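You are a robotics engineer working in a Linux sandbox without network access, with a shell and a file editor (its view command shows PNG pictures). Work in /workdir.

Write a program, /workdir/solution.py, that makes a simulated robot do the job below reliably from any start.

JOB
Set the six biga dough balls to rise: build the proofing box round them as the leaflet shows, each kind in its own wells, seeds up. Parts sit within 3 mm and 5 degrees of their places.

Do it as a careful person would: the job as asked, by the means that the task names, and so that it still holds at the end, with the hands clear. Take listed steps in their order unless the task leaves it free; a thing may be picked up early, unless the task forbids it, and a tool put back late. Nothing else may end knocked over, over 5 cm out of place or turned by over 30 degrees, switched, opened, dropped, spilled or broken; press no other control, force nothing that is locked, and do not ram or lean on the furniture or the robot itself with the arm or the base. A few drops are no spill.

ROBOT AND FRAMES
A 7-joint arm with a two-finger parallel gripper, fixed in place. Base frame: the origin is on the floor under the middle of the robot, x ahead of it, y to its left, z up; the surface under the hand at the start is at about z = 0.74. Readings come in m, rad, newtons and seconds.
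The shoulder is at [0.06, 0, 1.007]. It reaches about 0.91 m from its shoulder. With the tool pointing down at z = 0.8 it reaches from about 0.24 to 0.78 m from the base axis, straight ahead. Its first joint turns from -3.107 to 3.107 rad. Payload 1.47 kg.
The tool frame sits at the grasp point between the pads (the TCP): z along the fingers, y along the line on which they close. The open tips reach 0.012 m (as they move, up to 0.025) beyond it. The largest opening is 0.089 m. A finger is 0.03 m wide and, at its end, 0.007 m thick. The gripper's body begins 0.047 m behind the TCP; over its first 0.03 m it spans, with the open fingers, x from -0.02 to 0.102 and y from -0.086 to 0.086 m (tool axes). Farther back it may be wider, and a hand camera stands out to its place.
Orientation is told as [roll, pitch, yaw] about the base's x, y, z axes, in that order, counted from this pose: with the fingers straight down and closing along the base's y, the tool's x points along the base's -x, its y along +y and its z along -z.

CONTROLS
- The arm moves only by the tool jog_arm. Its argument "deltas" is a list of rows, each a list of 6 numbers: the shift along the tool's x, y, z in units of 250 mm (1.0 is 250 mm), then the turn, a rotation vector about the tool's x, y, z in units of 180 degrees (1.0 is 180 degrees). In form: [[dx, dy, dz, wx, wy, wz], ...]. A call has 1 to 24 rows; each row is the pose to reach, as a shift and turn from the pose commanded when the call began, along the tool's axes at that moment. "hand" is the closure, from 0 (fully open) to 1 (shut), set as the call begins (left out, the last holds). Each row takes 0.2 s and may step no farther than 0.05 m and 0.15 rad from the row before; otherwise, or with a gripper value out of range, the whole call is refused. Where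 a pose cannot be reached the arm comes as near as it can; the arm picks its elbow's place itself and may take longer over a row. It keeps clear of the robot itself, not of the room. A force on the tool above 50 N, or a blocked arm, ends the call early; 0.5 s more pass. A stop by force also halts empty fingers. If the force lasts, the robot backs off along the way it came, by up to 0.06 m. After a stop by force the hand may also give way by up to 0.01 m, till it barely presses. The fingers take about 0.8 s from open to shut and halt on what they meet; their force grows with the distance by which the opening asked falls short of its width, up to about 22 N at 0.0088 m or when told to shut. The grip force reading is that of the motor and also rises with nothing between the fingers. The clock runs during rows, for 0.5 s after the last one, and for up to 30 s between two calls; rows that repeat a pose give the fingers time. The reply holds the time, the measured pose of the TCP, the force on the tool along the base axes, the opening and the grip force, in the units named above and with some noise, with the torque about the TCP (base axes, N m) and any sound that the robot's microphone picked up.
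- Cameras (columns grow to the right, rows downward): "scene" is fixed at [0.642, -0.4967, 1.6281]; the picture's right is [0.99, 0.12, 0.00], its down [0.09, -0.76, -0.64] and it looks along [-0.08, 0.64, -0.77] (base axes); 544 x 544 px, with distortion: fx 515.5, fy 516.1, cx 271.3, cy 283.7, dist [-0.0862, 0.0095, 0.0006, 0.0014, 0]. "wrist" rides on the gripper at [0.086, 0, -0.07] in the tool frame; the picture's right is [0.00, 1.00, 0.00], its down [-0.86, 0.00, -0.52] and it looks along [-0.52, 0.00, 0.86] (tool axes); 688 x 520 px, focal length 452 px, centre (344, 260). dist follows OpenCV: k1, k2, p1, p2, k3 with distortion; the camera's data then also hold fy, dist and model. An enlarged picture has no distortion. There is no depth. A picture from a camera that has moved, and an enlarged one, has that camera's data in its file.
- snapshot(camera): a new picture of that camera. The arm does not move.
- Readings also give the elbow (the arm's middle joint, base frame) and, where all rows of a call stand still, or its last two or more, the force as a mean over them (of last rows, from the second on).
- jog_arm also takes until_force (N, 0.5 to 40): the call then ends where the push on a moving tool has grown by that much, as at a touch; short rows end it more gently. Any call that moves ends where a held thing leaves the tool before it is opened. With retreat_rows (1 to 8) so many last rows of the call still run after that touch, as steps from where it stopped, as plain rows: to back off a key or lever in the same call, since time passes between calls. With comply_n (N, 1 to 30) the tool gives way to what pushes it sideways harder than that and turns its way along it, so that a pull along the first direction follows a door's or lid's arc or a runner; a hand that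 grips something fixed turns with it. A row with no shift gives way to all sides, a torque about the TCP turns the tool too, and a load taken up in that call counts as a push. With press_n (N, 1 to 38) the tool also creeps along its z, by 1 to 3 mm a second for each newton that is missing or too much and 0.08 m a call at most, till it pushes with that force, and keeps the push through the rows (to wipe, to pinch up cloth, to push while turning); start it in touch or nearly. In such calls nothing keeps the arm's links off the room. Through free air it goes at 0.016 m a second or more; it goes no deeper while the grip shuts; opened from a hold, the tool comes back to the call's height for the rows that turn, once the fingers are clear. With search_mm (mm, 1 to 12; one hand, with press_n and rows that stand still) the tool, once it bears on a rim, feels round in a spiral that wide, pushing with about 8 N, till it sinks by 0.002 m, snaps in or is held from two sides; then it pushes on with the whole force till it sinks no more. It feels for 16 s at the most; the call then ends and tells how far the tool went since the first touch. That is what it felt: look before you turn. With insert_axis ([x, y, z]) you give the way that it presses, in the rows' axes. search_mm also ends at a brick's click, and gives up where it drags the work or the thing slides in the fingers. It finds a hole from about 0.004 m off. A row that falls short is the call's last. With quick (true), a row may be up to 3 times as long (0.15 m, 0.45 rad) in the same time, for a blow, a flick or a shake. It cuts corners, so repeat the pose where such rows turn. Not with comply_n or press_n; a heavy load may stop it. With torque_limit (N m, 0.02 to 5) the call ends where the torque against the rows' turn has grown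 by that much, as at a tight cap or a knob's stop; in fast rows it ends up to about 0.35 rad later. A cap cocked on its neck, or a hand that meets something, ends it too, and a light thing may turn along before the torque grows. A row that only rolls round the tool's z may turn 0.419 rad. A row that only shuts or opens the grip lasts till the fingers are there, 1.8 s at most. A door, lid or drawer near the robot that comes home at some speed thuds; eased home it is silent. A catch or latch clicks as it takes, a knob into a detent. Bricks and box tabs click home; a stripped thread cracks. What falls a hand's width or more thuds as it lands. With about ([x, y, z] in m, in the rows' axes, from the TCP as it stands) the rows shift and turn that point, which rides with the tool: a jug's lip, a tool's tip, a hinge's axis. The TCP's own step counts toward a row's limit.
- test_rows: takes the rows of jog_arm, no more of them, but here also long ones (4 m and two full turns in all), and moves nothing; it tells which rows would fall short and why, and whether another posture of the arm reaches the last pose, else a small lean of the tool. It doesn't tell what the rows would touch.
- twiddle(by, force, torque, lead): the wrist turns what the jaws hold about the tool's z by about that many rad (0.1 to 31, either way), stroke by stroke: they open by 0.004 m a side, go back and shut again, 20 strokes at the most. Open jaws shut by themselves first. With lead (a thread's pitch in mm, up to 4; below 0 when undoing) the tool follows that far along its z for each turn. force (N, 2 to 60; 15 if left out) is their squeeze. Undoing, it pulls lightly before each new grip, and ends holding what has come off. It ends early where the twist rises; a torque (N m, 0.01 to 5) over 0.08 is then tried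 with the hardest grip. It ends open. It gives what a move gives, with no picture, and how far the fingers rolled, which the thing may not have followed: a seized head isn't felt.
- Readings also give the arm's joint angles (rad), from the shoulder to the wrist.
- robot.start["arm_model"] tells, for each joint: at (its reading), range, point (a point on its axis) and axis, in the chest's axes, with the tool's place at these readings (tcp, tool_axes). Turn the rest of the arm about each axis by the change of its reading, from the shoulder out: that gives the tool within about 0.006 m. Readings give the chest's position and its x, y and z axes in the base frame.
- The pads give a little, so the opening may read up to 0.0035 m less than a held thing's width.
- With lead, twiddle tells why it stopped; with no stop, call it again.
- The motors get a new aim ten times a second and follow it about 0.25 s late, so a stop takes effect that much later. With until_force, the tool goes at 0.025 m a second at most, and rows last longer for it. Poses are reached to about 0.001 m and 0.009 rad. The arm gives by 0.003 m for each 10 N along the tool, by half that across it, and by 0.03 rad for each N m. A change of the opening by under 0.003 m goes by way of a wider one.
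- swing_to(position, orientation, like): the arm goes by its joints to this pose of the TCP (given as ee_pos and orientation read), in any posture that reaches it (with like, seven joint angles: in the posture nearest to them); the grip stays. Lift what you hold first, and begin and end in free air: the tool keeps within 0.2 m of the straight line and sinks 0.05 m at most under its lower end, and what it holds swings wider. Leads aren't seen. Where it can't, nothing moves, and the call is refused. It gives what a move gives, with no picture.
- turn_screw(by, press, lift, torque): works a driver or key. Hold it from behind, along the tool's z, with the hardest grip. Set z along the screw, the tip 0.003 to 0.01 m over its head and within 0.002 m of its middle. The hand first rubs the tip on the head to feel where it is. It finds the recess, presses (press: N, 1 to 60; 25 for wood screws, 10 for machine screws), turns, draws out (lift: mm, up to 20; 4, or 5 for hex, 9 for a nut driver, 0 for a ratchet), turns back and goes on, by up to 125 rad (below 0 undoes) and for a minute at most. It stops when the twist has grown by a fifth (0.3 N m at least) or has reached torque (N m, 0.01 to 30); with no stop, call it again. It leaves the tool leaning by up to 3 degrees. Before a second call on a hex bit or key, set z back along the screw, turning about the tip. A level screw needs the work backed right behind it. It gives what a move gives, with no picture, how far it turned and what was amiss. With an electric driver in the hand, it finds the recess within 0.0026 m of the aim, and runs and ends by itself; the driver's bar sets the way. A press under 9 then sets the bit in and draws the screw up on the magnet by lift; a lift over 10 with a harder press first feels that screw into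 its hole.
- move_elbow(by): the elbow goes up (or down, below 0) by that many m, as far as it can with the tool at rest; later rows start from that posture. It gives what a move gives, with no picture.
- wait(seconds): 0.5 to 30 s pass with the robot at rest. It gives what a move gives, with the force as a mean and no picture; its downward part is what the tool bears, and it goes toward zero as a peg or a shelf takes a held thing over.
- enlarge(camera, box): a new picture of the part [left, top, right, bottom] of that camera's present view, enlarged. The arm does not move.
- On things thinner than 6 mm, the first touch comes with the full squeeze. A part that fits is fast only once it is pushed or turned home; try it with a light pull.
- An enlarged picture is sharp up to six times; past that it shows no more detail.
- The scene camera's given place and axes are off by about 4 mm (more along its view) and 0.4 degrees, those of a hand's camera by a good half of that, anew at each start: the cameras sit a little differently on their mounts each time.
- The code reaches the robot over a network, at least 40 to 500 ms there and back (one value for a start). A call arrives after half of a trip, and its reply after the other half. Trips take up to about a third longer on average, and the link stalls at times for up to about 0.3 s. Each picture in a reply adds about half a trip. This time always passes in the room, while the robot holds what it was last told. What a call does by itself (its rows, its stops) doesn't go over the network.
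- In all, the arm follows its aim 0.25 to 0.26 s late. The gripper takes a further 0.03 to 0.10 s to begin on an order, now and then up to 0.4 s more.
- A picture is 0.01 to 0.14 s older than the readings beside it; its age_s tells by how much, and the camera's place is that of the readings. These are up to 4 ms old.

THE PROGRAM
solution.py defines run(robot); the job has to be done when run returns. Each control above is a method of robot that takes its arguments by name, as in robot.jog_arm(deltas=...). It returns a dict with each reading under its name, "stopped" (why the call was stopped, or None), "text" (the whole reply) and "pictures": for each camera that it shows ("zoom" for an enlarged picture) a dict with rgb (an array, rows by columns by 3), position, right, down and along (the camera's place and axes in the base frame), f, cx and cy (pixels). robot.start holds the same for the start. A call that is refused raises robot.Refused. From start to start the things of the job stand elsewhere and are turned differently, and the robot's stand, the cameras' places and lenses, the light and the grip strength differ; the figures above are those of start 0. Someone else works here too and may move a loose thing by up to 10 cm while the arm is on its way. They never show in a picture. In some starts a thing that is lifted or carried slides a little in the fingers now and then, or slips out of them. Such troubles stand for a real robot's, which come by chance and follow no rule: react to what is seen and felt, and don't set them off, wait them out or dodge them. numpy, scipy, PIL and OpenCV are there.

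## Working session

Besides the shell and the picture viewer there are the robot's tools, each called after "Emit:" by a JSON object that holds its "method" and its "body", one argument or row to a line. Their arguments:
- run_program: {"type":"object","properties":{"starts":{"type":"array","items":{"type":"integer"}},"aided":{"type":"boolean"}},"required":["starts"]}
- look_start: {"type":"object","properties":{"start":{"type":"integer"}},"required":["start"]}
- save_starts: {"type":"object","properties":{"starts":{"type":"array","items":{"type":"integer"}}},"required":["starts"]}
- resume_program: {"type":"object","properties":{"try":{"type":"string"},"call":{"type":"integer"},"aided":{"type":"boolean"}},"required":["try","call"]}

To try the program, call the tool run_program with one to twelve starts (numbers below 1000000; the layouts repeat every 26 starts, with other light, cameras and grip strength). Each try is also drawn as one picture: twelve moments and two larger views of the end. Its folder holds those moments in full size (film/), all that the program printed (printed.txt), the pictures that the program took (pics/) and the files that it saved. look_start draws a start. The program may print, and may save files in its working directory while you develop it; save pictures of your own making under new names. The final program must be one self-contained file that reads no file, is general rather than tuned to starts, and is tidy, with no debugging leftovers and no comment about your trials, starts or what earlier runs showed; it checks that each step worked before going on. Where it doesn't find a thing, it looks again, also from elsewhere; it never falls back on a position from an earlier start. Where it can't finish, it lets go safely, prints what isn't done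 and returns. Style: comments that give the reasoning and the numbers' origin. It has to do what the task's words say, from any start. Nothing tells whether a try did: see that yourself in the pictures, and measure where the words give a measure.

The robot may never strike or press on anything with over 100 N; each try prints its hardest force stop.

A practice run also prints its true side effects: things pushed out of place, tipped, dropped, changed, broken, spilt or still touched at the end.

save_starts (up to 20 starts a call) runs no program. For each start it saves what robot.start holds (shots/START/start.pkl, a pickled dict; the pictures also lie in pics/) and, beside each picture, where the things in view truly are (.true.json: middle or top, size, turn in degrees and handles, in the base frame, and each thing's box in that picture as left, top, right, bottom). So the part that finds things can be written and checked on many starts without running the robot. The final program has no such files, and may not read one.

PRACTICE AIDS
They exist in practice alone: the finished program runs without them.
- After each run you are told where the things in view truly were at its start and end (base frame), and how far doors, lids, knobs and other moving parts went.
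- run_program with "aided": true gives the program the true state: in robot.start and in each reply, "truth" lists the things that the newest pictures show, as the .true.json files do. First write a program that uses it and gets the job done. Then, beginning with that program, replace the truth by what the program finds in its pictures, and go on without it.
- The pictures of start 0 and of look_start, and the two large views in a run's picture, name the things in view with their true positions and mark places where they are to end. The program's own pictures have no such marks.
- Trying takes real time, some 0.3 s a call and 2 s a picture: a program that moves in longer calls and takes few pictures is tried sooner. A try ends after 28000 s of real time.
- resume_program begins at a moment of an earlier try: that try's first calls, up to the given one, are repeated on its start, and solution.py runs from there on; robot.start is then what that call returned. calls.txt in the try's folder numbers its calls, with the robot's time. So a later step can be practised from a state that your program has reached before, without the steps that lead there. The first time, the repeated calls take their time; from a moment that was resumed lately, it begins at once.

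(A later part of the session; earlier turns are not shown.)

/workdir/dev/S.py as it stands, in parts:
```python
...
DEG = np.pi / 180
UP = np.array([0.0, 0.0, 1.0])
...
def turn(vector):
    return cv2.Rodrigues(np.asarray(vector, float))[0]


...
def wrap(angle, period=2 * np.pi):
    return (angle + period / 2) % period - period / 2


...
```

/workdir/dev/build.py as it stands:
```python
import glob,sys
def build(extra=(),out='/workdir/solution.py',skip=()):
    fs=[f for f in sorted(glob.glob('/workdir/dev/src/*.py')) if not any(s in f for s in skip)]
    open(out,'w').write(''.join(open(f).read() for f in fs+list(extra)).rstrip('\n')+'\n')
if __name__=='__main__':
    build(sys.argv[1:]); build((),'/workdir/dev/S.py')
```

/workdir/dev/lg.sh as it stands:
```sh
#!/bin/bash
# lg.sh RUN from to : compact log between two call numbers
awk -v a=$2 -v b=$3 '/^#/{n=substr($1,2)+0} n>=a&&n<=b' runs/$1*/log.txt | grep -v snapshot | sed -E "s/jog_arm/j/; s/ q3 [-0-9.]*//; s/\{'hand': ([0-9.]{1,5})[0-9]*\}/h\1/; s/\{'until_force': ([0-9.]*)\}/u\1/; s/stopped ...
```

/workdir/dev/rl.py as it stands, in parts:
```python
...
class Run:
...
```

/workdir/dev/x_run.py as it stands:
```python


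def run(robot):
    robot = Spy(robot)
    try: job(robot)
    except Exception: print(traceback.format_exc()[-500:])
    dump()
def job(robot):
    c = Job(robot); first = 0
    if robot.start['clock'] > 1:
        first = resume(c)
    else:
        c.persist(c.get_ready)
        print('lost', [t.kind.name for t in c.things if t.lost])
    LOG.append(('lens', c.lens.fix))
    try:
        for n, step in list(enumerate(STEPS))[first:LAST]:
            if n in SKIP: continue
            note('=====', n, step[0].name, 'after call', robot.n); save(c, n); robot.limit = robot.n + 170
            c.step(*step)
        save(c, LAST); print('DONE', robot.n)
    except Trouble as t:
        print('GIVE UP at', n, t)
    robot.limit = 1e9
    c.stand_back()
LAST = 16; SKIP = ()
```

```bash
cd /workdir; for f in runs/0{19,2}*/log.txt; do awk -v f=$f '/^=====/{s=$3" "$4; n++} /left the to|slipped/{ if ($0 ~ /^#/) print f, s, $1, $2, $3, $4, $5, $6, $7}' $f; done | cut -c6-150; for f in runs/0{19,2}*/log.txt; do echo -n "$(echo $f | cut -c6-16):$(grep -c "^=====" $f) "; done
```

```text
023_start44/log.txt short side #121 239.9 jog_arm 6 [263.5,620.,981.5] F [0.3,-0.2,0.2]
024_start52/log.txt wooden rail #81 189.1 jog_arm 7 [490.5,422.2,805.3] F [0.1,0.3,0.7]
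024_start52/log.txt roll pan #180 378.1 swing_to 0 [399.5,357.7,1051.6] F [-0.6,0.4,-1.2]
024_start58/log.txt terracotta warming #33 101.6 jog_arm 7 [452.,68.9,798.7] F [-0.5,0.4,0.]
024_start58/log.txt roll pan #165 359.2 swing_to 0 [480.9,257.,1056.8] F [-0.1,0.7,0.8]
025_start52/log.txt floured dough #178 406.4 jog_arm 5 [425.8,53.1,821.4] F [0.,0.1,0.4]
025_start53/log.txt poppy seed #465 1074.6 swing_to 0 [443.1,-7.2,1091.5] F [0.4,0.1,-2.1]
025_start58/log.txt poppy seed #326 711.1 jog_arm 20 [539.8,147.8,913.1] F [-0.7,-0.5,-0.4]
026_start53/log.txt flax seed #308 660.2 jog_arm 3 [507.3,19.5,908.6] F [-0.7,-0.4,-0.6]
027_start62/log.txt flax seed #234 480.6 jog_arm 6 [322.2,-314.3,905.7] F [0.1,0.1,-0.8]
029_start73/log.txt flax seed #316 769.6 jog_arm 5 [327.8,-172.5,797.3] F [0.8,-0.1,-1.1]
029_start73/log.txt flax seed #330 814.1 jog_arm 5 [327.8,-171.9,797.7] F [-0.2,0.2,0.7]
019_start34:0 019_start51:1 020_start26:1 020_start49:5 022_start26:2 022_start44:2 023_start26:5 023_start33:6 023_start44:4 023_start49:6 024_start52:4 024_start53:4 024_start54:2 024_start56:2 024_start58:4 024_start60:4 025_start52:6 025_start53:7 025_start54:7 025_start56:7 025_start58:7 025_start60:7 026_start53:10 026_start55:16 026_start57:8 026_start59:16 027_start61:15 027_start62:12 027_start63:7 027_start64:16 028_start65:5 028_start66:16 028_start67:16 028_start68:1 029_start69:16 029_start70:5 029_start71:9 029_start72:16 029_start73:16 029_start74:16 
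```

```bash
cd /workdir; python3 - <<'EOF'
import sys; sys.path.insert(0,'dev')
from rl import *
for d in ('029_start69','029_start73','029_start74','028_start67','027_start64','026_start55','026_start59'):
    r=Run(d); st=[e[1] for e in r.log if e[0]=='state']; c0=[s['call'] for s in st if s['n']==14][0]; c1=[s['call'] for s in st if s['n']==15][0]
    out=[]
    for e in r.V:
        if e[1]>c0:
            T={t['name']:t for t in e[4]}
            if 'proofing box lid' in T and 'proofing box base' in T and T['proofing box lid']['centre'][2]<.875:
                dd=(np.array(T['proofing box lid']['centre'])-T['proofing box base']['centre'])[:2]*1e3
                if np.abs(dd).max()<10: out.append('%d:%d,%d'%(e[1],round(dd[0]),round(dd[1])))
    print(d,c1,*out)
EOF
dev/lg.sh 029_start73 515 571 | grep -v "^settle\|fit \|search\|cand" | sed -E "s/ +/ /g" | cut -c1-125
```

```text
029_start69 424 419:0,0 422:0,0 424:0,0 426:0,0 428:0,0 431:0,0 433:0,0 438:0,0 448:0,0 450:0,0 453:0,0 455:0,0 460:0,0 463:0,0 466:0,0 475:0,1 478:0,1 480:0,1
029_start73 532 527:1,1 530:1,1 532:1,1 534:1,1 536:1,1 539:1,1 541:1,1 546:1,1 550:1,1 553:1,1 565:-1,2 568:-1,2 570:-1,2
029_start74 556 551:0,1 554:0,1 556:0,1 558:0,1 560:0,1 563:0,1 565:0,1 570:0,1 574:0,1 577:0,1 587:2,1 590:2,1 592:2,1
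028_start67 497 492:0,0 495:0,0 497:0,0 499:0,0 501:0,0 504:0,0 506:0,0 511:0,0 516:0,0 519:0,0 531:0,-1 548:-1,0 568:-1,0 570:-1,0 573:-1,0 575:-1,0 580:-1,0 585:-1,0 588:-1,0 600:-1,2 603:-1,2 605:-1,2
027_start64 443 438:0,1 441:0,1 443:0,1 445:0,1 447:0,1 450:0,1 452:0,1 457:0,1 459:0,1 462:0,1 475:0,2 478:0,2 480:0,2
026_start55 509 504:1,-1 507:1,-1 509:1,-1 511:1,-1 513:1,-1 515:1,-1 517:1,-1 519:1,-1 521:1,-1 523:1,-1 525:1,-1 528:1,-1 530:1,-1 535:1,-1 545:1,-1 547:1,-1 550:1,-1 552:1,-1 557:1,-1 566:1,-1 568:1,-1 571:1,-1 573:1,-1 578:1,-1 587:1,-1 589:1,-1 592:1,-1 594:1,-1 599:1,-1 608:1,-1 610:1,-1 613:1,-1 615:1,-1 620:1,-1 629:1,-1 631:1,-1 634:1,-1 636:1,-1 641:1,-1 650:1,-1 652:1,-1 655:1,-1 657:1,-1 662:1,-1
026_start59 747 742:1,-2 745:1,-2 747:1,-2 750:1,-2 752:1,-2 757:1,-2 767:1,-2 769:1,-2 772:1,-2 774:1,-2 779:1,-2 788:1,-2 790:1,-2 793:1,-2 795:1,-2 800:1,-2 805:1,-2 808:1,-2 818:2,1 821:2,1 823:2,1
#516 1204.9 j 2 [520.9,67.,904.9] F [0.8,-1.2,-3.2] [-0.01,0.,0.02] gap 33.8/28N 
#517 1206.3 j 3 [520.9,67.1,905.] F [-0.3,0.4,-2.2] [-0.01,0.01,0.] gap 33.8/28N 
#518 1208.8 j 8 u3 [521.2,65.9,897.3] F [0.3,1.5,-3.1] [0.,-0.01,0.02] gap 33.8/28N 
#519 1210.3 j 3 [521.2,65.9,897.4] F [0.4,0.5,-2.6] [0.01,0.,0.01] gap 33.8/27N 
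entry False [0.7,0.1,-0.4,0.02,-0.01,0.01] -0.01969 -3.274
swung 0
#520 1212.5 j 8 u3 [519.6,66.,893.3] F [0.2,-0.5,-2.5] [0.01,-0.03,-0.01] gap 33.8/28N TOUCH7
left 0.6285
centre [0.91,1.51,-0.]
#521 1214.2 j 4 [522.1,66.5,895.1] F [-1.,-0.5,-1.6] [-0.02,0.01,0.09] gap 33.8/28N 
#522 1216.1 j 4 u3 [522.,66.8,893.] F [-0.6,0.1,-2.7] [-0.01,0.03,0.] gap 33.8/28N TOUCH4
centre [-1.49,0.62,-0.]
#523 1217.8 j 4 [521.4,68.5,895.6] F [1.5,-0.1,-3.] [0.05,0.01,-0.03] gap 33.8/28N 
#524 1219.8 j 4 u3 [520.6,67.7,893.3] F [-1.1,0.6,-2.1] [-0.11,-0.08,-0.01] gap 33.8/28N TOUCH4
#525 1221.1 j 1 h0.567 [520.9,67.7,893.5] F [0.,0.6,0.7] [-0.01,0.02,-0.01] gap 38.4/0N 
#526 1223.0 j 5 [521.5,68.4,932.7] F [0.8,-0.5,-0.2] [0.03,-0.01,-0.02] gap 38.4/0N 
#528 1225.8 j 1 h0.0 [521.4,68.4,932.6] F [-0.7,-0.8,0.6] [0.,-0.04,0.03] gap 88.6/0N 
#529 1228.3 swing_to 0 [532.3,44.4,1047.1] F [0.,0.,-0.1] [0.03,0.02,0.01] gap 88.6/0N 
#531 1233.2 swing_to 0 [526.1,90.5,1046.8] F [0.,0.4,0.] [-0.01,-0.02,0.01] gap 88.6/0N 
check [-0.43,0.19,0.24] 0.09039 0.04236
===== 15 dial thermometer after call 532
#533 1237.5 swing_to 0 [721.1,-220.3,978.8] F [0.4,0.2,1.] [-0.02,0.03,0.01] gap 88.6/0N 
#535 1240.6 swing_to 0 [743.8,-240.4,981.2] F [-0.1,0.8,-0.7] [-0.01,0.02,0.] gap 88.6/0N 
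FOUND dial thermometer [788.76,-222.57,741.81] -167.7 72.61
#537 1259.7 j 1 h0.414 [743.9,-240.6,981.4] F [1.3,0.5,0.5] [0.01,-0.02,0.01] gap 51.9/0N 
#538 1261.8 swing_to 0 [641.7,-254.3,929.4] F [-0.2,0.7,-0.3] [-0.01,-0.02,0.] gap 51.9/0N 
#540 1269.0 j 9 u4 [706.3,-241.3,809.9] F [0.8,-0.5,-0.4] [0.02,0.,-0.03] gap 51.9/0N 
#542 1272.6 j 10 u4 [722.4,-238.2,776.3] F [0.2,-0.2,-0.1] [0.03,-0.01,0.01] gap 51.9/0N 
#543 1274.0 j 1 h0.752 [722.4,-238.3,776.5] F [-0.1,-0.5,0.5] [0.02,-0.03,-0.01] gap 41.0/28N 
#544 1275.9 j 5 [722.6,-239.,805.7] F [0.,-0.9,-0.7] [0.02,0.02,-0.02] gap 41.0/28N 
#545 1278.4 j 8 [720.4,-237.8,954.8] F [0.,0.1,-0.3] [-0.03,0.,0.01] gap 41.0/28N 
#547 1281.7 swing_to 0 [722.5,-236.9,984.8] F [0.8,0.8,-1.3] [0.,0.03,-0.02] gap 41.0/28N 
#548 1284.8 swing_to 0 [543.6,27.,1009.] F [0.6,0.7,-2.1] [-0.02,0.,0.] gap 41.0/28N 
#549 1286.0 swing_to 0 [544.4,27.3,978.3] F [0.,0.1,-0.1] [0.01,0.02,-0.01] gap 41.0/28N 
#551 1288.0 j 2 [524.3,62.9,978.5] F [0.1,0.3,-0.3] [0.01,-0.03,0.01] gap 41.0/28N 
#552 1289.5 j 2 u4 [524.4,63.2,968.4] F [0.3,-0.3,-0.3] [-0.03,0.01,-0.02] gap 41.0/28N 
#554 1291.7 j 2 [524.,61.,966.8] F [-0.5,-0.3,0.4] [0.02,-0.01,-0.03] gap 41.0/28N 
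#555 1293.0 j 2 [524.9,61.9,967.7] F [-0.2,-0.5,-0.5] [0.03,0.03,-0.02] gap 41.0/28N 
#556 1294.3 j 2 [524.9,61.8,967.7] F [-0.2,-0.2,-1.2] [0.05,0.04,0.02] gap 41.0/28N 
#557 1295.8 j 3 [524.9,61.8,967.7] F [-0.4,0.2,0.2] [-0.03,0.,-0.04] gap 41.0/28N 
#558 1298.4 j 9 u3 [524.,60.8,959.5] F [0.1,-0.1,0.1] [0.01,-0.05,-0.01] gap 41.0/28N 
#559 1299.9 j 3 [523.9,60.7,959.5] F [0.5,-0.4,0.8] [-0.02,-0.06,-0.01] gap 41.0/28N 
entry False [0.9,-0.6,0.6,0.01,-0.06,0.03] 0.02291 -2.897
swung 0
#560 1303.0 j 11 u3 [523.9,59.8,908.8] F [0.6,-3.6,-0.5] [-0.02,-0.05,-0.01] gap 41.0/28N 
#561 1305.0 j 8 u3 [524.4,60.1,906.2] F [0.7,-1.6,0.] [-0.01,0.,-0.02] gap 41.0/27N TOUCH6
left 2.316
#562 1306.3 j 1 h0.481 [524.3,61.5,906.1] F [-0.1,-0.2,0.4] [0.02,0.05,0.] gap 46.3/0N 
#563 1308.2 j 5 [537.8,36.9,936.3] F [-0.1,0.6,-0.8] [-0.03,0.,-0.03] gap 46.3/0N 
#564 1309.4 j 2 [540.8,31.3,943.8] F [0.,0.4,0.4] [0.01,0.01,0.] gap 46.3/0N 
check [3.87,1.92,0.] 0 0.4829
#566 1311.9 j 1 h0.0 [540.9,31.4,944.2] F [-0.5,-0.2,0.4] [0.03,-0.03,0.] gap 88.7/0N 
#567 1313.9 swing_to 0 [533.1,44.4,1043.3] F [-1.,-0.3,-0.6] [0.,0.01,-0.01] gap 88.7/0N 
#569 1318.6 swing_to 0 [526.9,90.3,1042.4] F [0.3,0.3,0.] [-0.01,-0.01,-0.02] gap 88.7/0N 
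check [0.96,-0.26,0.99] 0 0.1456
#571 1321.3 j 3 [527.4,91.1,1092.9] F [0.4,1.1,-0.2] [0.01,-0.01,0.] gap 88.7/0N 
```

```bash
cd /workdir; python3 - <<'EOF'
import sys,glob; sys.path.insert(0,'dev')
from rl import *
for d in sorted(glob.glob('runs/02[5-9]*')):
    try: r=Run(d)
    except Exception: continue
    out=[]
    for e in r.V:
        T={t['name']:t for t in e[4] or []}
        if 'proofing box lid' in T and 'proofing box base' in T and T['proofing box lid']['centre'][2]<.885:
            l,b=T['proofing box lid'],T['proofing box base']
            dd=(np.array(l['centre'])-b['centre'])[:2]*1e3@turn(UP*b['yaw']*DEG)[:2,:2]
            s='%.1f,%.1f z%d y%d'%(*dd,l['centre'][2]*1e3,wrap(l['yaw']-b['yaw'],180))
            if np.abs(dd).max()<10 and s not in out: out.append(s)
    if out: print(d,out)
EOF
grep -n "^check" runs/027_start61/log.txt | tail -8
```

```text
runs/026_start55 ['0.0,1.0 z882 y0', '1.0,1.0 z868 y0']
runs/026_start59 ['1.0,-0.0 z881 y0', '2.0,1.0 z868 y0', '-1.0,2.0 z868 y0']
runs/027_start61 ['-0.7,-2.1 z880 y0', '-0.6,-3.5 z880 y-1', '-0.6,-3.5 z873 y0', '1.6,-9.9 z881 y-1', '0.2,-9.9 z880 y-1', '3.0,-9.8 z881 y0', '4.4,-9.8 z880 y0', '1.6,-9.9 z880 y0']
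runs/027_start64 ['0.0,0.0 z881 y0', '-0.7,0.7 z868 y0', '-1.4,1.5 z868 y0']
runs/028_start66 ['-1.0,-1.0 z880 y0', '-1.0,-0.0 z868 y0']
runs/028_start67 ['0.0,0.0 z880 y0', '0.0,0.0 z868 y0', '1.0,0.1 z868 y0', '0.1,-1.0 z868 y0', '-1.9,-1.2 z868 y0']
runs/029_start69 ['1.4,0.0 z881 y0', '0.0,0.0 z868 y0', '-0.7,0.7 z868 y0']
runs/029_start72 ['-2.1,-0.7 z882 y-1', '-0.0,-1.4 z868 y-1']
runs/029_start73 ['-1.0,0.0 z882 y0', '-1.0,1.0 z868 y0', '-2.0,-0.9 z868 y0']
runs/029_start74 ['-1.1,-3.0 z882 y0', '-1.0,0.0 z868 y0', '-1.0,2.0 z868 y0']
747:check [-1.41,-0.04,0.] 0 0
836:check [0.34,0.36,0.] 0 0
876:check [0.73,-0.69,-0.] 0 0
921:check [0.38,0.24,0.] 0.0832 0.08163
965:check [0.71,-0.31,0.] 0.1098 0.04173
1007:check [-0.01,0.21,0.] 0.1381 0.1975
1049:check [0.22,0.02,0.] 0.2337 0.2425
1136:check [0.21,-5.46,6.17] 0.3413 0.07493
```

```bash
cd /workdir; python3 dev/build.py dev/x_debug.py dev/x_run.py
```

```text
(no output)
```

Emit:
{"method": "run_program", "body": {
  "starts": [75,76,77,78,105,80,82,83,124,126],
  "aided": true
}}

```text
start 75: the program ran to its end; ended at 1140 s after 564 calls; force stops 0; side effects: none; picture: runs/032_start75/film.png
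truly, at the start (base frame, m): proofing box base middle [0.32, 0.405, 0.799], turned -45.0 degrees; terracotta warming tile middle [0.164, 0.338, 0.748], turned 122.0 degrees; roll pan middle [0.621, 0.293, 0.752], turned -46.0 degrees; wooden rail middle [0.386, 0.536, 0.75], turned 137.0 degrees; wooden rail middle [0.481, 0.554, 0.75], turned -47.0 degrees; floured dough ball middle [0.308, 0.142, 0.763], turned 106.0 degrees; floured dough ball middle [0.704, 0.066, 0.758], turned -122.0 degrees; poppy seed dough ball middle [0.4, 0.128, 0.77], turned -52.0 degrees; poppy seed dough ball middle [0.516, 0.146, 0.77], turned -146.0 degrees; flax seed dough ball middle [0.475, -0.026, 0.762], turned -75.0 degrees; flax seed dough ball middle [0.272, 0.238, 0.758], turned -30.0 degrees; short side pane middle [0.196, 0.655, 0.797], turned -33.0 degrees; short side pane middle [0.218, 0.689, 0.797], turned -33.0 degrees; long side pane middle [0.24, 0.722, 0.797], turned -33.0 degrees; long side pane middle [0.262, 0.755, 0.797], turned -33.0 degrees; proofing box lid middle [0.035, 0.58, 0.759], turned -57.0 degrees
truly, at the end (base frame, m): proofing box base middle [0.32, 0.405, 0.799], turned -45.0 degrees; roll pan middle [0.32, 0.407, 0.792], turned -45.0 degrees; floured dough ball middle [0.297, 0.384, 0.802], turned 134.0 degrees; floured dough ball middle [0.343, 0.429, 0.802], turned -153.0 degrees; poppy seed dough ball middle [0.253, 0.43, 0.802], turned 127.0 degrees; poppy seed dough ball middle [0.389, 0.385, 0.802], turned -146.0 degrees; flax seed dough ball middle [0.299, 0.476, 0.802], turned 134.0 degrees; flax seed dough ball middle [0.343, 0.338, 0.802], turned 74.0 degrees; short side pane middle [0.403, 0.324, 0.809], turned -135.0 degrees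; short side pane middle [0.239, 0.486, 0.809], turned 45.0 degrees; long side pane middle [0.26, 0.346, 0.809], turned -45.0 degrees; long side pane middle [0.381, 0.465, 0.809], turned -45.0 degrees; proofing box lid middle [0.319, 0.406, 0.868], turned -45.0 degrees; dial thermometer middle [0.32, 0.407, 0.865], turned -116.0 degrees; leaflet middle [0.581, 0.645, 0.873], turned -46.0 degrees; slotted pane stand middle [0.228, 0.706, 0.755], turned -33.0 degrees
lost []
Trying again: the floured dough ball does not go in.
Trying again: the long side pane is not where it was.
Trying again: the short side pane is not where it was.
DONE 563

start 76: the program ran to its end; ended at 1133 s after 524 calls; force stops 0; side effects: none; picture: runs/032_start76/film.png
truly, at the start (base frame, m): proofing box base middle [0.409, 0.323, 0.799], turned -43.0 degrees; terracotta warming tile middle [0.281, 0.22, 0.748], turned 155.0 degrees; roll pan middle [0.645, 0.202, 0.752], turned -46.0 degrees; wooden rail middle [0.519, 0.384, 0.75], turned -45.0 degrees; wooden rail middle [0.598, 0.404, 0.75], turned -37.0 degrees; floured dough ball middle [0.467, 0.042, 0.77], turned -98.0 degrees; floured dough ball middle [0.745, 0.263, 0.758], turned -48.0 degrees; poppy seed dough ball middle [0.565, 0.093, 0.77], turned -9.0 degrees; poppy seed dough ball middle [0.57, -0.105, 0.758], turned 142.0 degrees; flax seed dough ball middle [0.64, -0.06, 0.758], turned -129.0 degrees; flax seed dough ball middle [0.744, -0.037, 0.758], turned 76.0 degrees; short side pane middle [0.262, 0.561, 0.797], turned -56.0 degrees; short side pane middle [0.296, 0.583, 0.797], turned -56.0 degrees; long side pane middle [0.329, 0.605, 0.797], turned -56.0 degrees; long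 side pane middle [0.362, 0.627, 0.797], turned -56.0 degrees; proofing box lid middle [0.133, 0.453, 0.759], turned -48.0 degrees
truly, at the end (base frame, m): proofing box base middle [0.409, 0.323, 0.799], turned -43.0 degrees; roll pan middle [0.41, 0.323, 0.792], turned -43.0 degrees; wooden rail middle [0.376, 0.286, 0.77], turned 137.0 degrees; floured dough ball middle [0.432, 0.348, 0.802], turned -67.0 degrees; floured dough ball middle [0.388, 0.3, 0.802], turned -121.0 degrees; poppy seed dough ball middle [0.341, 0.344, 0.802], turned -38.0 degrees; poppy seed dough ball middle [0.478, 0.304, 0.802], turned 69.0 degrees; flax seed dough ball middle [0.433, 0.256, 0.802], turned -83.0 degrees; flax seed dough ball middle [0.386, 0.392, 0.802], turned 153.0 degrees; short side pane middle [0.493, 0.244, 0.809], turned 47.0 degrees; short side pane middle [0.326, 0.402, 0.809], turned -133.0 degrees; long side pane middle [0.351, 0.261, 0.809], turned -43.0 degrees; long side pane middle [0.467, 0.384, 0.809], turned -43.0 degrees; proofing box lid middle [0.408, 0.322, 0.868], turned 137.0 degrees; dial thermometer middle [0.408, 0.321, 0.865], turned -86.0 degrees; leaflet middle [0.676, 0.54, 0.873], turned -43.0 degrees
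lost []
Trying again: the wooden rail is not where it was.
Trying again: the poppy seed dough ball is not seen in the hand.
DONE 523

start 77: the program ran to its end; ended at 1057 s after 520 calls; force stops 0; side effects: none; picture: runs/032_start77/film.png
truly, at the start (base frame, m): proofing box base middle [0.305, 0.42, 0.799], turned -47.0 degrees; terracotta warming tile middle [0.197, 0.315, 0.748], turned -54.0 degrees; roll pan middle [0.579, 0.305, 0.752], turned 138.0 degrees; wooden rail middle [0.415, 0.523, 0.75], turned -45.0 degrees; wooden rail middle [0.408, 0.615, 0.75], turned -41.0 degrees; floured dough ball middle [0.308, 0.197, 0.763], turned 56.0 degrees; floured dough ball middle [0.682, 0.037, 0.758], turned -144.0 degrees; poppy seed dough ball middle [0.383, 0.136, 0.77], turned 62.0 degrees; poppy seed dough ball middle [0.735, 0.194, 0.758], turned -49.0 degrees; flax seed dough ball middle [0.466, 0.165, 0.77], turned 92.0 degrees; flax seed dough ball middle [0.61, -0.004, 0.758], turned -73.0 degrees; short side pane middle [0.129, 0.67, 0.797], turned -43.0 degrees; short side pane middle [0.156, 0.7, 0.797], turned -43.0 degrees; long side pane middle [0.183, 0.729, 0.797], turned -43.0 degrees; long side pane middle [0.21, 0.759, 0.797], turned -43.0 degrees; proofing box lid middle [0.034, 0.574, 0.759], turned -45.0 degrees
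truly, at the end (base frame, m): proofing box base middle [0.305, 0.42, 0.799], turned -47.0 degrees; roll pan middle [0.305, 0.419, 0.792], turned 133.0 degrees; floured dough ball middle [0.28, 0.396, 0.802], turned -47.0 degrees; floured dough ball middle [0.33, 0.442, 0.802], turned -146.0 degrees; poppy seed dough ball middle [0.238, 0.443, 0.802], turned -120.0 degrees; poppy seed dough ball middle [0.372, 0.396, 0.802], turned 84.0 degrees; flax seed dough ball middle [0.327, 0.35, 0.802], turned -179.0 degrees; flax seed dough ball middle [0.286, 0.489, 0.802], turned 180.0 degrees; short side pane middle [0.385, 0.336, 0.809], turned -137.0 degrees; short side pane middle [0.225, 0.503, 0.809], turned 43.0 degrees; long side pane middle [0.244, 0.361, 0.809], turned -47.0 degrees; long side pane middle [0.367, 0.477, 0.809], turned -47.0 degrees; proofing box lid middle [0.307, 0.42, 0.868], turned -47.0 degrees; dial thermometer middle [0.308, 0.419, 0.865], turned 94.0 degrees; leaflet middle [0.562, 0.666, 0.873], turned -50.0 degrees
lost ['thermometer block']
DONE 519

start 78: the program ran to its end; ended at 1395 s after 695 calls; force stops 0; side effects: none; picture: runs/032_start78/film.png
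truly, at the start (base frame, m): proofing box base middle [0.426, 0.299, 0.799], turned -45.0 degrees; terracotta warming tile middle [0.277, 0.217, 0.748], turned 157.0 degrees; roll pan middle [0.682, 0.154, 0.752], turned -42.0 degrees; wooden rail middle [0.472, 0.438, 0.75], turned 139.0 degrees; wooden rail middle [0.58, 0.394, 0.75], turned -44.0 degrees; floured dough ball middle [0.426, 0.054, 0.77], turned -169.0 degrees; floured dough ball middle [0.636, -0.137, 0.758], turned 97.0 degrees; poppy seed dough ball middle [0.824, 0.194, 0.758], turned 147.0 degrees; poppy seed dough ball middle [0.535, 0.11, 0.77], turned -45.0 degrees; flax seed dough ball middle [0.561, -0.038, 0.77], turned -15.0 degrees; flax seed dough ball middle [0.725, 0.286, 0.758], turned 23.0 degrees; short side pane middle [0.245, 0.573, 0.797], turned -50.0 degrees; short side pane middle [0.276, 0.599, 0.797], turned -50.0 degrees; long side pane middle [0.307, 0.624, 0.797], turned -50.0 degrees; long side pane middle [0.338, 0.65, 0.797], turned -50.0 degrees; proofing box lid middle [0.164, 0.449, 0.759], turned -44.0 degrees
truly, at the end (base frame, m): proofing box base middle [0.426, 0.299, 0.799], turned -45.0 degrees; roll pan middle [0.424, 0.3, 0.792], turned -45.0 degrees; floured dough ball middle [0.401, 0.277, 0.802], turned -135.0 degrees; floured dough ball middle [0.447, 0.323, 0.802], turned -172.0 degrees; poppy seed dough ball middle [0.493, 0.279, 0.802], turned 147.0 degrees; poppy seed dough ball middle [0.355, 0.321, 0.802], turned -75.0 degrees; flax seed dough ball middle [0.402, 0.367, 0.802], turned 71.0 degrees; flax seed dough ball middle [0.446, 0.23, 0.802], turned -67.0 degrees; short side pane middle [0.508, 0.217, 0.809], turned 45.0 degrees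; short side pane middle [0.346, 0.381, 0.809], turned -135.0 degrees; long side pane middle [0.366, 0.24, 0.809], turned -45.0 degrees; long side pane middle [0.487, 0.359, 0.809], turned -45.0 degrees; proofing box lid middle [0.426, 0.297, 0.868], turned 135.0 degrees; dial thermometer middle [0.427, 0.296, 0.865], turned -5.0 degrees; leaflet middle [0.72, 0.504, 0.873], turned -45.0 degrees
lost []
Trying again: the wooden rail is not seen in the hand.
Trying again: the floured dough ball lies 2.8 mm off.
Trying again: a move ended early (stopped in row 5: the held thing left the tool; the commanded pose is now the measured one).
Trying again: a move ended early (stopped in row 10: the held thing left the tool; the commanded pose is now the measured one).
Trying again: a move ended early (stopped in row 5: the held thing left the tool; the commanded pose is now the measured one).
Trying again: a move ended early (stopped in row 7: the held thing left the tool; the commanded pose is now the measured one).
Trying again: the proofing box lid does not go in.
DONE 694

start 105: the program ran to its end; ended at 1596 s after 686 calls; force stops 0; side effects: proof lid is still touched; picture: runs/032_start105/film.png
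truly, at the start (base frame, m): proofing box base middle [0.474, -0.043, 0.799], turned -91.0 degrees; terracotta warming tile middle [0.324, 0.026, 0.748], turned -92.0 degrees; roll pan middle [0.645, -0.338, 0.752], turned -174.0 degrees; wooden rail middle [0.598, -0.04, 0.75], turned -90.0 degrees; wooden rail middle [0.647, -0.065, 0.75], turned -102.0 degrees; floured dough ball middle [0.298, -0.199, 0.764], turned -179.0 degrees; floured dough ball middle [0.469, -0.519, 0.758], turned 63.0 degrees; poppy seed dough ball middle [0.35, -0.381, 0.77], turned 108.0 degrees; poppy seed dough ball middle [0.369, -0.522, 0.758], turned 32.0 degrees; flax seed dough ball middle [0.433, -0.378, 0.77], turned -47.0 degrees; flax seed dough ball middle [0.291, -0.49, 0.758], turned -76.0 degrees; short side pane middle [0.529, 0.248, 0.797], turned -97.0 degrees; short side pane middle [0.569, 0.244, 0.797], turned -97.0 degrees; long side pane middle [0.608, 0.239, 0.797], turned -97.0 degrees; long side pane middle [0.648, 0.234, 0.797], turned -97.0 degrees; proofing box lid middle [0.39, 0.344, 0.759], turned 91.0 degrees
truly, at the end (base frame, m): proofing box base middle [0.474, -0.043, 0.799], turned -91.0 degrees; roll pan middle [0.474, -0.044, 0.792], turned 89.0 degrees; wooden rail middle [0.423, -0.042, 0.77], turned -91.0 degrees; floured dough ball middle [0.442, -0.044, 0.802], turned 41.0 degrees; floured dough ball middle [0.506, -0.045, 0.802], turned 78.0 degrees; poppy seed dough ball middle [0.507, -0.108, 0.802], turned -119.0 degrees; poppy seed dough ball middle [0.443, 0.021, 0.802], turned 120.0 degrees; flax seed dough ball middle [0.442, -0.107, 0.802], turned 178.0 degrees; flax seed dough ball middle [0.508, 0.02, 0.802], turned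 -32.0 degrees; short side pane middle [0.474, 0.073, 0.809], turned -1.0 degrees; short side pane middle [0.472, -0.158, 0.809], turned -1.0 degrees; long side pane middle [0.558, -0.043, 0.809], turned -91.0 degrees; long side pane middle [0.389, -0.043, 0.809], turned -91.0 degrees; proofing box lid middle [0.505, 0.023, 0.892], turned -63.0 degrees; dial thermometer middle [0.616, -0.504, 0.753], turned -11.0 degrees; slotted pane stand middle [0.588, 0.241, 0.755], turned -97.0 degrees
lost []
Trying again: the poppy seed dough ball is not where it was.
Trying again: the poppy seed dough ball does not go in.
Trying again: the proofing box lid does not go in.
Trying again: the proofing box base is not where it was.
Trying again: the proofing box lid does not go in.
, line 230, in move
    stop = self.jog([p for start, goal in zip((self.aim, *corners), corners)
                     for p in self.line(start, goal, step, spin) + [goal]])
  File "solution.py", line 199, in jog
    self.read(self.robot.jog_arm(deltas=rows, **options))
              ~~~~~~~~~~~~~~~~~~^^^^^^^^^^^^^^^^^^^^^^^^
  File "solution.py", line 2091, in call
    if s.n > s.limit: raise SystemError('call limit')
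                      ^^^^^^^^^^^^^^^^^^^^^^^^^^^^^^^
SystemError: call limit

start 80: the program ran to its end; ended at 1165 s after 493 calls; force stops 0; side effects: none; picture: runs/032_start80/film.png
truly, at the start (base frame, m): proofing box base middle [0.463, 0.11, 0.799], turned -90.0 degrees; terracotta warming tile middle [0.315, 0.09, 0.748], turned -97.0 degrees; roll pan middle [0.566, -0.147, 0.752], turned -80.0 degrees; wooden rail middle [0.591, 0.198, 0.75], turned 92.0 degrees; wooden rail middle [0.652, 0.161, 0.75], turned -79.0 degrees; floured dough ball middle [0.419, -0.136, 0.77], turned -12.0 degrees; floured dough ball middle [0.608, -0.389, 0.758], turned -81.0 degrees; poppy seed dough ball middle [0.302, -0.189, 0.77], turned 85.0 degrees; poppy seed dough ball middle [0.409, -0.068, 0.77], turned -93.0 degrees; flax seed dough ball middle [0.451, -0.329, 0.758], turned -130.0 degrees; flax seed dough ball middle [0.423, -0.228, 0.77], turned -155.0 degrees; short side pane middle [0.513, 0.417, 0.797], turned -88.0 degrees; short side pane middle [0.553, 0.418, 0.797], turned -88.0 degrees; long side pane middle [0.593, 0.42, 0.797], turned -88.0 degrees; long side pane middle [0.633, 0.421, 0.797], turned -88.0 degrees; proofing box lid middle [0.377, 0.403, 0.759], turned -89.0 degrees
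truly, at the end (base frame, m): proofing box base middle [0.463, 0.11, 0.799], turned -90.0 degrees; roll pan middle [0.463, 0.11, 0.792], turned -90.0 degrees; floured dough ball middle [0.43, 0.11, 0.802], turned -88.0 degrees; floured dough ball middle [0.497, 0.109, 0.802], turned -96.0 degrees; poppy seed dough ball middle [0.495, 0.047, 0.802], turned -141.0 degrees; poppy seed dough ball middle [0.43, 0.174, 0.802], turned 147.0 degrees; flax seed dough ball middle [0.495, 0.173, 0.802], turned -39.0 degrees; flax seed dough ball middle [0.431, 0.045, 0.802], turned 70.0 degrees; short side pane middle [0.463, -0.005, 0.809], turned -180.0 degrees; short side pane middle [0.462, 0.225, 0.809], turned 0.0 degrees; long side pane middle [0.378, 0.111, 0.809], turned -90.0 degrees; long side pane middle [0.548, 0.11, 0.809], turned -90.0 degrees; proofing box lid middle [0.464, 0.112, 0.868], turned -90.0 degrees; dial thermometer middle [0.464, 0.112, 0.865], turned -151.0 degrees; leaflet middle [0.801, 0.175, 0.873], turned -87.0 degrees
lost []
DONE 492

start 82: the program ran to its end; ended at 1055 s after 510 calls; force stops 0; side effects: none; picture: runs/032_start82/film.png
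truly, at the start (base frame, m): proofing box base middle [0.468, 0.332, 0.799], turned -50.0 degrees; terracotta warming tile middle [0.282, 0.287, 0.748], turned 128.0 degrees; roll pan middle [0.708, 0.204, 0.752], turned -41.0 degrees; wooden rail middle [0.593, 0.409, 0.75], turned -46.0 degrees; wooden rail middle [0.588, 0.483, 0.75], turned -48.0 degrees; floured dough ball middle [0.355, 0.182, 0.758], turned 119.0 degrees; floured dough ball middle [0.428, 0.141, 0.758], turned -161.0 degrees; poppy seed dough ball middle [0.749, -0.081, 0.758], turned 175.0 degrees; poppy seed dough ball middle [0.661, 0.056, 0.77], turned -48.0 degrees; flax seed dough ball middle [0.562, 0.042, 0.77], turned 163.0 degrees; flax seed dough ball middle [0.753, 0.34, 0.758], turned 28.0 degrees; short side pane middle [0.269, 0.635, 0.797], turned -62.0 degrees; short side pane middle [0.304, 0.654, 0.797], turned -62.0 degrees; long side pane middle [0.34, 0.672, 0.797], turned -62.0 degrees; long side pane middle [0.375, 0.691, 0.797], turned -62.0 degrees; proofing box lid middle [0.176, 0.505, 0.759], turned -40.0 degrees
truly, at the end (base frame, m): proofing box base middle [0.468, 0.332, 0.799], turned -50.0 degrees; roll pan middle [0.467, 0.332, 0.792], turned -50.0 degrees; wooden rail middle [0.506, 0.363, 0.77], turned -50.0 degrees; wooden rail middle [0.429, 0.3, 0.77], turned -50.0 degrees; floured dough ball middle [0.444, 0.309, 0.802], turned 144.0 degrees; floured dough ball middle [0.493, 0.353, 0.802], turned 164.0 degrees; poppy seed dough ball middle [0.533, 0.305, 0.802], turned 156.0 degrees; poppy seed dough ball middle [0.4, 0.359, 0.802], turned -82.0 degrees; flax seed dough ball middle [0.452, 0.404, 0.802], turned 38.0 degrees; flax seed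 dough ball middle [0.484, 0.262, 0.802], turned -111.0 degrees; short side pane middle [0.541, 0.244, 0.809], turned 40.0 degrees; short side pane middle [0.393, 0.42, 0.809], turned 40.0 degrees; long side pane middle [0.403, 0.277, 0.809], turned -50.0 degrees; long side pane middle [0.533, 0.386, 0.809], turned -50.0 degrees; proofing box lid middle [0.469, 0.333, 0.868], turned 130.0 degrees; dial thermometer middle [0.468, 0.332, 0.865], turned 150.0 degrees
lost []
Trying again: the dial thermometer had to be laid down first.
DONE 509

start 83: the program ran to its end; ended at 908 s after 344 calls; force stops 0; side effects: none; picture: runs/032_start83/film.png
truly, at the start (base frame, m): proofing box base middle [0.435, 0.26, 0.799], turned -40.0 degrees; terracotta warming tile middle [0.383, 0.087, 0.748], turned 135.0 degrees; roll pan middle [0.73, 0.164, 0.752], turned -49.0 degrees; wooden rail middle [0.523, 0.378, 0.75], turned 125.0 degrees; wooden rail middle [0.573, 0.409, 0.75], turned -45.0 degrees; floured dough ball middle [0.749, -0.149, 0.758], turned -40.0 degrees; floured dough ball middle [0.732, -0.062, 0.77], turned -70.0 degrees; poppy seed dough ball middle [0.585, -0.068, 0.77], turned -42.0 degrees; poppy seed dough ball middle [0.511, -0.011, 0.77], turned 3.0 degrees; flax seed dough ball middle [0.658, -0.197, 0.758], turned -18.0 degrees; flax seed dough ball middle [0.638, -0.009, 0.77], turned -42.0 degrees; short side pane middle [0.308, 0.497, 0.797], turned -41.0 degrees; short side pane middle [0.334, 0.527, 0.797], turned -41.0 degrees; long side pane middle [0.36, 0.557, 0.797], turned -41.0 degrees; long side pane middle [0.387, 0.588, 0.797], turned -41.0 degrees; proofing box lid middle [0.186, 0.41, 0.759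], turned -43.0 degrees
truly, at the end (base frame, m): proofing box base middle [0.435, 0.26, 0.799], turned -40.0 degrees; roll pan middle [0.435, 0.26, 0.792], turned -40.0 degrees; wooden rail middle [0.403, 0.222, 0.77], turned -40.0 degrees; floured dough ball middle [0.456, 0.285, 0.802], turned -4.0 degrees; floured dough ball middle [0.413, 0.234, 0.802], turned -34.0 degrees; poppy seed dough ball middle [0.505, 0.245, 0.802], turned 129.0 degrees; poppy seed dough ball middle [0.433, 0.078, 0.759], turned -140.0 degrees; flax seed dough ball middle [0.658, -0.197, 0.758], turned -18.0 degrees; flax seed dough ball middle [0.638, -0.009, 0.77], turned -42.0 degrees; short side pane middle [0.308, 0.497, 0.797], turned -41.0 degrees; short side pane middle [0.334, 0.527, 0.797], turned -41.0 degrees; long side pane middle [0.36, 0.557, 0.797], turned -41.0 degrees; long side pane middle [0.387, 0.588, 0.797], turned -41.0 degrees; proofing box lid middle [0.186, 0.41, 0.759], turned -43.0 degrees; dial thermometer middle [0.858, -0.022, 0.776], turned -32.0 degrees
lost []
Trying again: a move ended early (stopped in row 7: the held thing left the tool; the commanded pose is now the measured one).
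Trying again: a move ended early (stopped in row 11: the held thing left the tool; the commanded pose is now the measured one).
Trying again: a poppy seed dough ball is nowhere to be seen.
GIVE UP at 7 a poppy seed dough ball is nowhere to be seen

start 124: the program ran to its end; ended at 1362 s after 605 calls; force stops 0; side effects: none; picture: runs/032_start124/film.png
truly, at the start (base frame, m): proofing box base middle [0.422, 0.365, 0.799], turned -44.0 degrees; terracotta warming tile middle [0.282, 0.278, 0.748], turned -49.0 degrees; roll pan middle [0.697, 0.226, 0.752], turned -45.0 degrees; wooden rail middle [0.516, 0.457, 0.75], turned -51.0 degrees; wooden rail middle [0.572, 0.545, 0.75], turned -38.0 degrees; floured dough ball middle [0.386, 0.165, 0.758], turned 67.0 degrees; floured dough ball middle [0.595, 0.051, 0.77], turned -118.0 degrees; poppy seed dough ball middle [0.456, 0.115, 0.77], turned 105.0 degrees; poppy seed dough ball middle [0.762, 0.342, 0.758], turned -172.0 degrees; flax seed dough ball middle [0.748, 0.045, 0.758], turned 96.0 degrees; flax seed dough ball middle [0.564, -0.032, 0.764], turned 125.0 degrees; short side pane middle [0.267, 0.604, 0.797], turned -37.0 degrees; short side pane middle [0.291, 0.636, 0.797], turned -37.0 degrees; long side pane middle [0.315, 0.668, 0.797], turned -37.0 degrees; long side pane middle [0.339, 0.7, 0.797], turned -37.0 degrees; proofing box lid middle [0.141, 0.519, 0.759], turned -42.0 degrees
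truly, at the end (base frame, m): proofing box base middle [0.422, 0.365, 0.799], turned -44.0 degrees; roll pan middle [0.423, 0.365, 0.792], turned -44.0 degrees; floured dough ball middle [0.4, 0.342, 0.802], turned 104.0 degrees; floured dough ball middle [0.446, 0.388, 0.802], turned -117.0 degrees; poppy seed dough ball middle [0.49, 0.344, 0.802], turned 106.0 degrees; poppy seed dough ball middle [0.356, 0.386, 0.802], turned 9.0 degrees; flax seed dough ball middle [0.4, 0.434, 0.802], turned -24.0 degrees; flax seed dough ball middle [0.446, 0.296, 0.802], turned 167.0 degrees; short side pane middle [0.504, 0.284, 0.809], turned 46.0 degrees; short side pane middle [0.339, 0.445, 0.809], turned 46.0 degrees; long side pane middle [0.363, 0.304, 0.809], turned -44.0 degrees; long side pane middle [0.482, 0.426, 0.809], turned -44.0 degrees; proofing box lid middle [0.422, 0.365, 0.868], turned 136.0 degrees; dial thermometer middle [0.421, 0.364, 0.865], turned 58.0 degrees; slotted pane stand middle [0.3, 0.648, 0.755], turned -37.0 degrees; leaflet middle [0.684, 0.628, 0.873], turned -44.0 degrees
lost []
Trying again: a move ended early (stopped in row 1: the held thing left the tool; the commanded pose is now the measured one).
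Trying again: the short side pane is not where it was.
Trying again: the dial thermometer had to be laid down first.
DONE 604

start 126: the program ran to its end; ended at 1107 s after 530 calls; force stops 0; side effects: none; picture: runs/032_start126/film.png
truly, at the start (base frame, m): proofing box base middle [0.474, -0.027, 0.799], turned -89.0 degrees; terracotta warming tile middle [0.324, 0.018, 0.748], turned 94.0 degrees; roll pan middle [0.546, -0.303, 0.752], turned -89.0 degrees; wooden rail middle [0.6, -0.048, 0.75], turned -90.0 degrees; wooden rail middle [0.65, -0.006, 0.75], turned 78.0 degrees; floured dough ball middle [0.297, -0.282, 0.77], turned 165.0 degrees; floured dough ball middle [0.368, -0.363, 0.77], turned 40.0 degrees; poppy seed dough ball middle [0.398, -0.493, 0.758], turned 158.0 degrees; poppy seed dough ball middle [0.425, -0.252, 0.77], turned 156.0 degrees; flax seed dough ball middle [0.284, -0.484, 0.758], turned -79.0 degrees; flax seed dough ball middle [0.35, -0.191, 0.764], turned 166.0 degrees; short side pane middle [0.513, 0.223, 0.797], turned -87.0 degrees; short side pane middle [0.553, 0.225, 0.797], turned -87.0 degrees; long side pane middle [0.593, 0.227, 0.797], turned -87.0 degrees; long side pane middle [0.633, 0.229, 0.797], turned -87.0 degrees; proofing box lid middle [0.382, 0.286, 0.759], turned -91.0 degrees
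truly, at the end (base frame, m): proofing box base middle [0.474, -0.027, 0.799], turned -89.0 degrees; roll pan middle [0.474, -0.027, 0.792], turned -89.0 degrees; floured dough ball middle [0.44, -0.027, 0.802], turned -179.0 degrees; floured dough ball middle [0.508, -0.027, 0.802], turned 56.0 degrees; poppy seed dough ball middle [0.509, -0.091, 0.802], turned -126.0 degrees; poppy seed dough ball middle [0.441, 0.037, 0.802], turned 67.0 degrees; flax seed dough ball middle [0.505, 0.037, 0.802], turned -92.0 degrees; flax seed dough ball middle [0.444, -0.091, 0.802], turned -58.0 degrees; short side pane middle [0.476, -0.142, 0.809], turned 1.0 degrees; short side pane middle [0.472, 0.088, 0.809], turned -179.0 degrees; long side pane middle [0.389, -0.029, 0.809], turned -89.0 degrees; long side pane middle [0.559, -0.025, 0.809], turned -89.0 degrees; proofing box lid middle [0.472, -0.026, 0.868], turned -89.0 degrees; dial thermometer middle [0.472, -0.026, 0.865], turned -118.0 degrees; leaflet middle [0.805, -0.001, 0.873], turned -90.0 degrees; slotted pane stand middle [0.573, 0.226, 0.755], turned -87.0 degrees
lost ['floured dough ball']
Trying again: there is no way to take the flax seed dough ball.
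DONE 529
```

```bash
cd /workdir; ls dev dev/src runs | head -150; wc -l dev/src/*
```

```text
dev:
S.py
build.py
cal0.pkl
dl.py
ed.py
explore_head.py
extra.pkl
inh.py
lg.sh
mont.py
par.sh
res.py
rl.py
src
sv.py
t1.py
t10.py
t11.py
t12.py
t13.py
t14.py
t15.py
t16.py
t17.py
t18.py
t19.py
t2.py
t20.py
t21.py
t22.py
t23.py
t24.py
t25.py
t26.py
t27.py
t28.py
t29.py
t3.py
t30.py
t31.py
t32.py
t33.py
t34.py
t4.py
t40.py
t41.py
t42.py
t43.py
t44.py
t45.py
t46.py
t47.py
t48.py
t49.py
t5.py
t50.py
t51.py
t52.py
t53.py
t54.py
t55.py
t56.py
t57.py
t58.py
t59.py
t6.py
t60.py
t61.py
t62.py
t63.py
t64.py
t65.py
t66.py
t67.py
t68.py
t69.py
t7.py
t70.py
t71.py
t72.py
t73.py
t74.py
t75.py
t76.py
t8.py
t9.py
tr.sh
tt.py
two.sh
x_aided.py
x_balls.py
x_close.py
x_collect.py
x_debug.py
x_q.py
x_run.py
x_survey.py
x_tilt.py
x_tmp.py
zb.py
zz.py

dev/src:
10_geom.py
20_arm.py
30_shapes.py
40_parts.py
50_vision.py
55_match.py
60_kinds.py
65_find.py
70_cell.py
75_watch.py
80_skills.py
90_job.py

runs:
003_start0
004_start0
005_start0
006_start0
007_start0
007_start11
007_start14
008_start0
008_start11
008_start22
009_start11
009_start22
010_start0
011_start0
012_start0
013_start0
014_start0
015_start0
016_start26
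016_start27
016_start28
016_start29
016_start30
016_start31
016_start32
016_start33
016_start34
017_start35
017_start36
017_start37
017_start38
017_start39
    87 dev/src/10_geom.py
   192 dev/src/20_arm.py
   134 dev/src/30_shapes.py
    91 dev/src/40_parts.py
   216 dev/src/50_vision.py
   113 dev/src/55_match.py
   163 dev/src/60_kinds.py
   169 dev/src/65_find.py
   160 dev/src/70_cell.py
   210 dev/src/75_watch.py
   321 dev/src/80_skills.py
   194 dev/src/90_job.py
  2050 total
```

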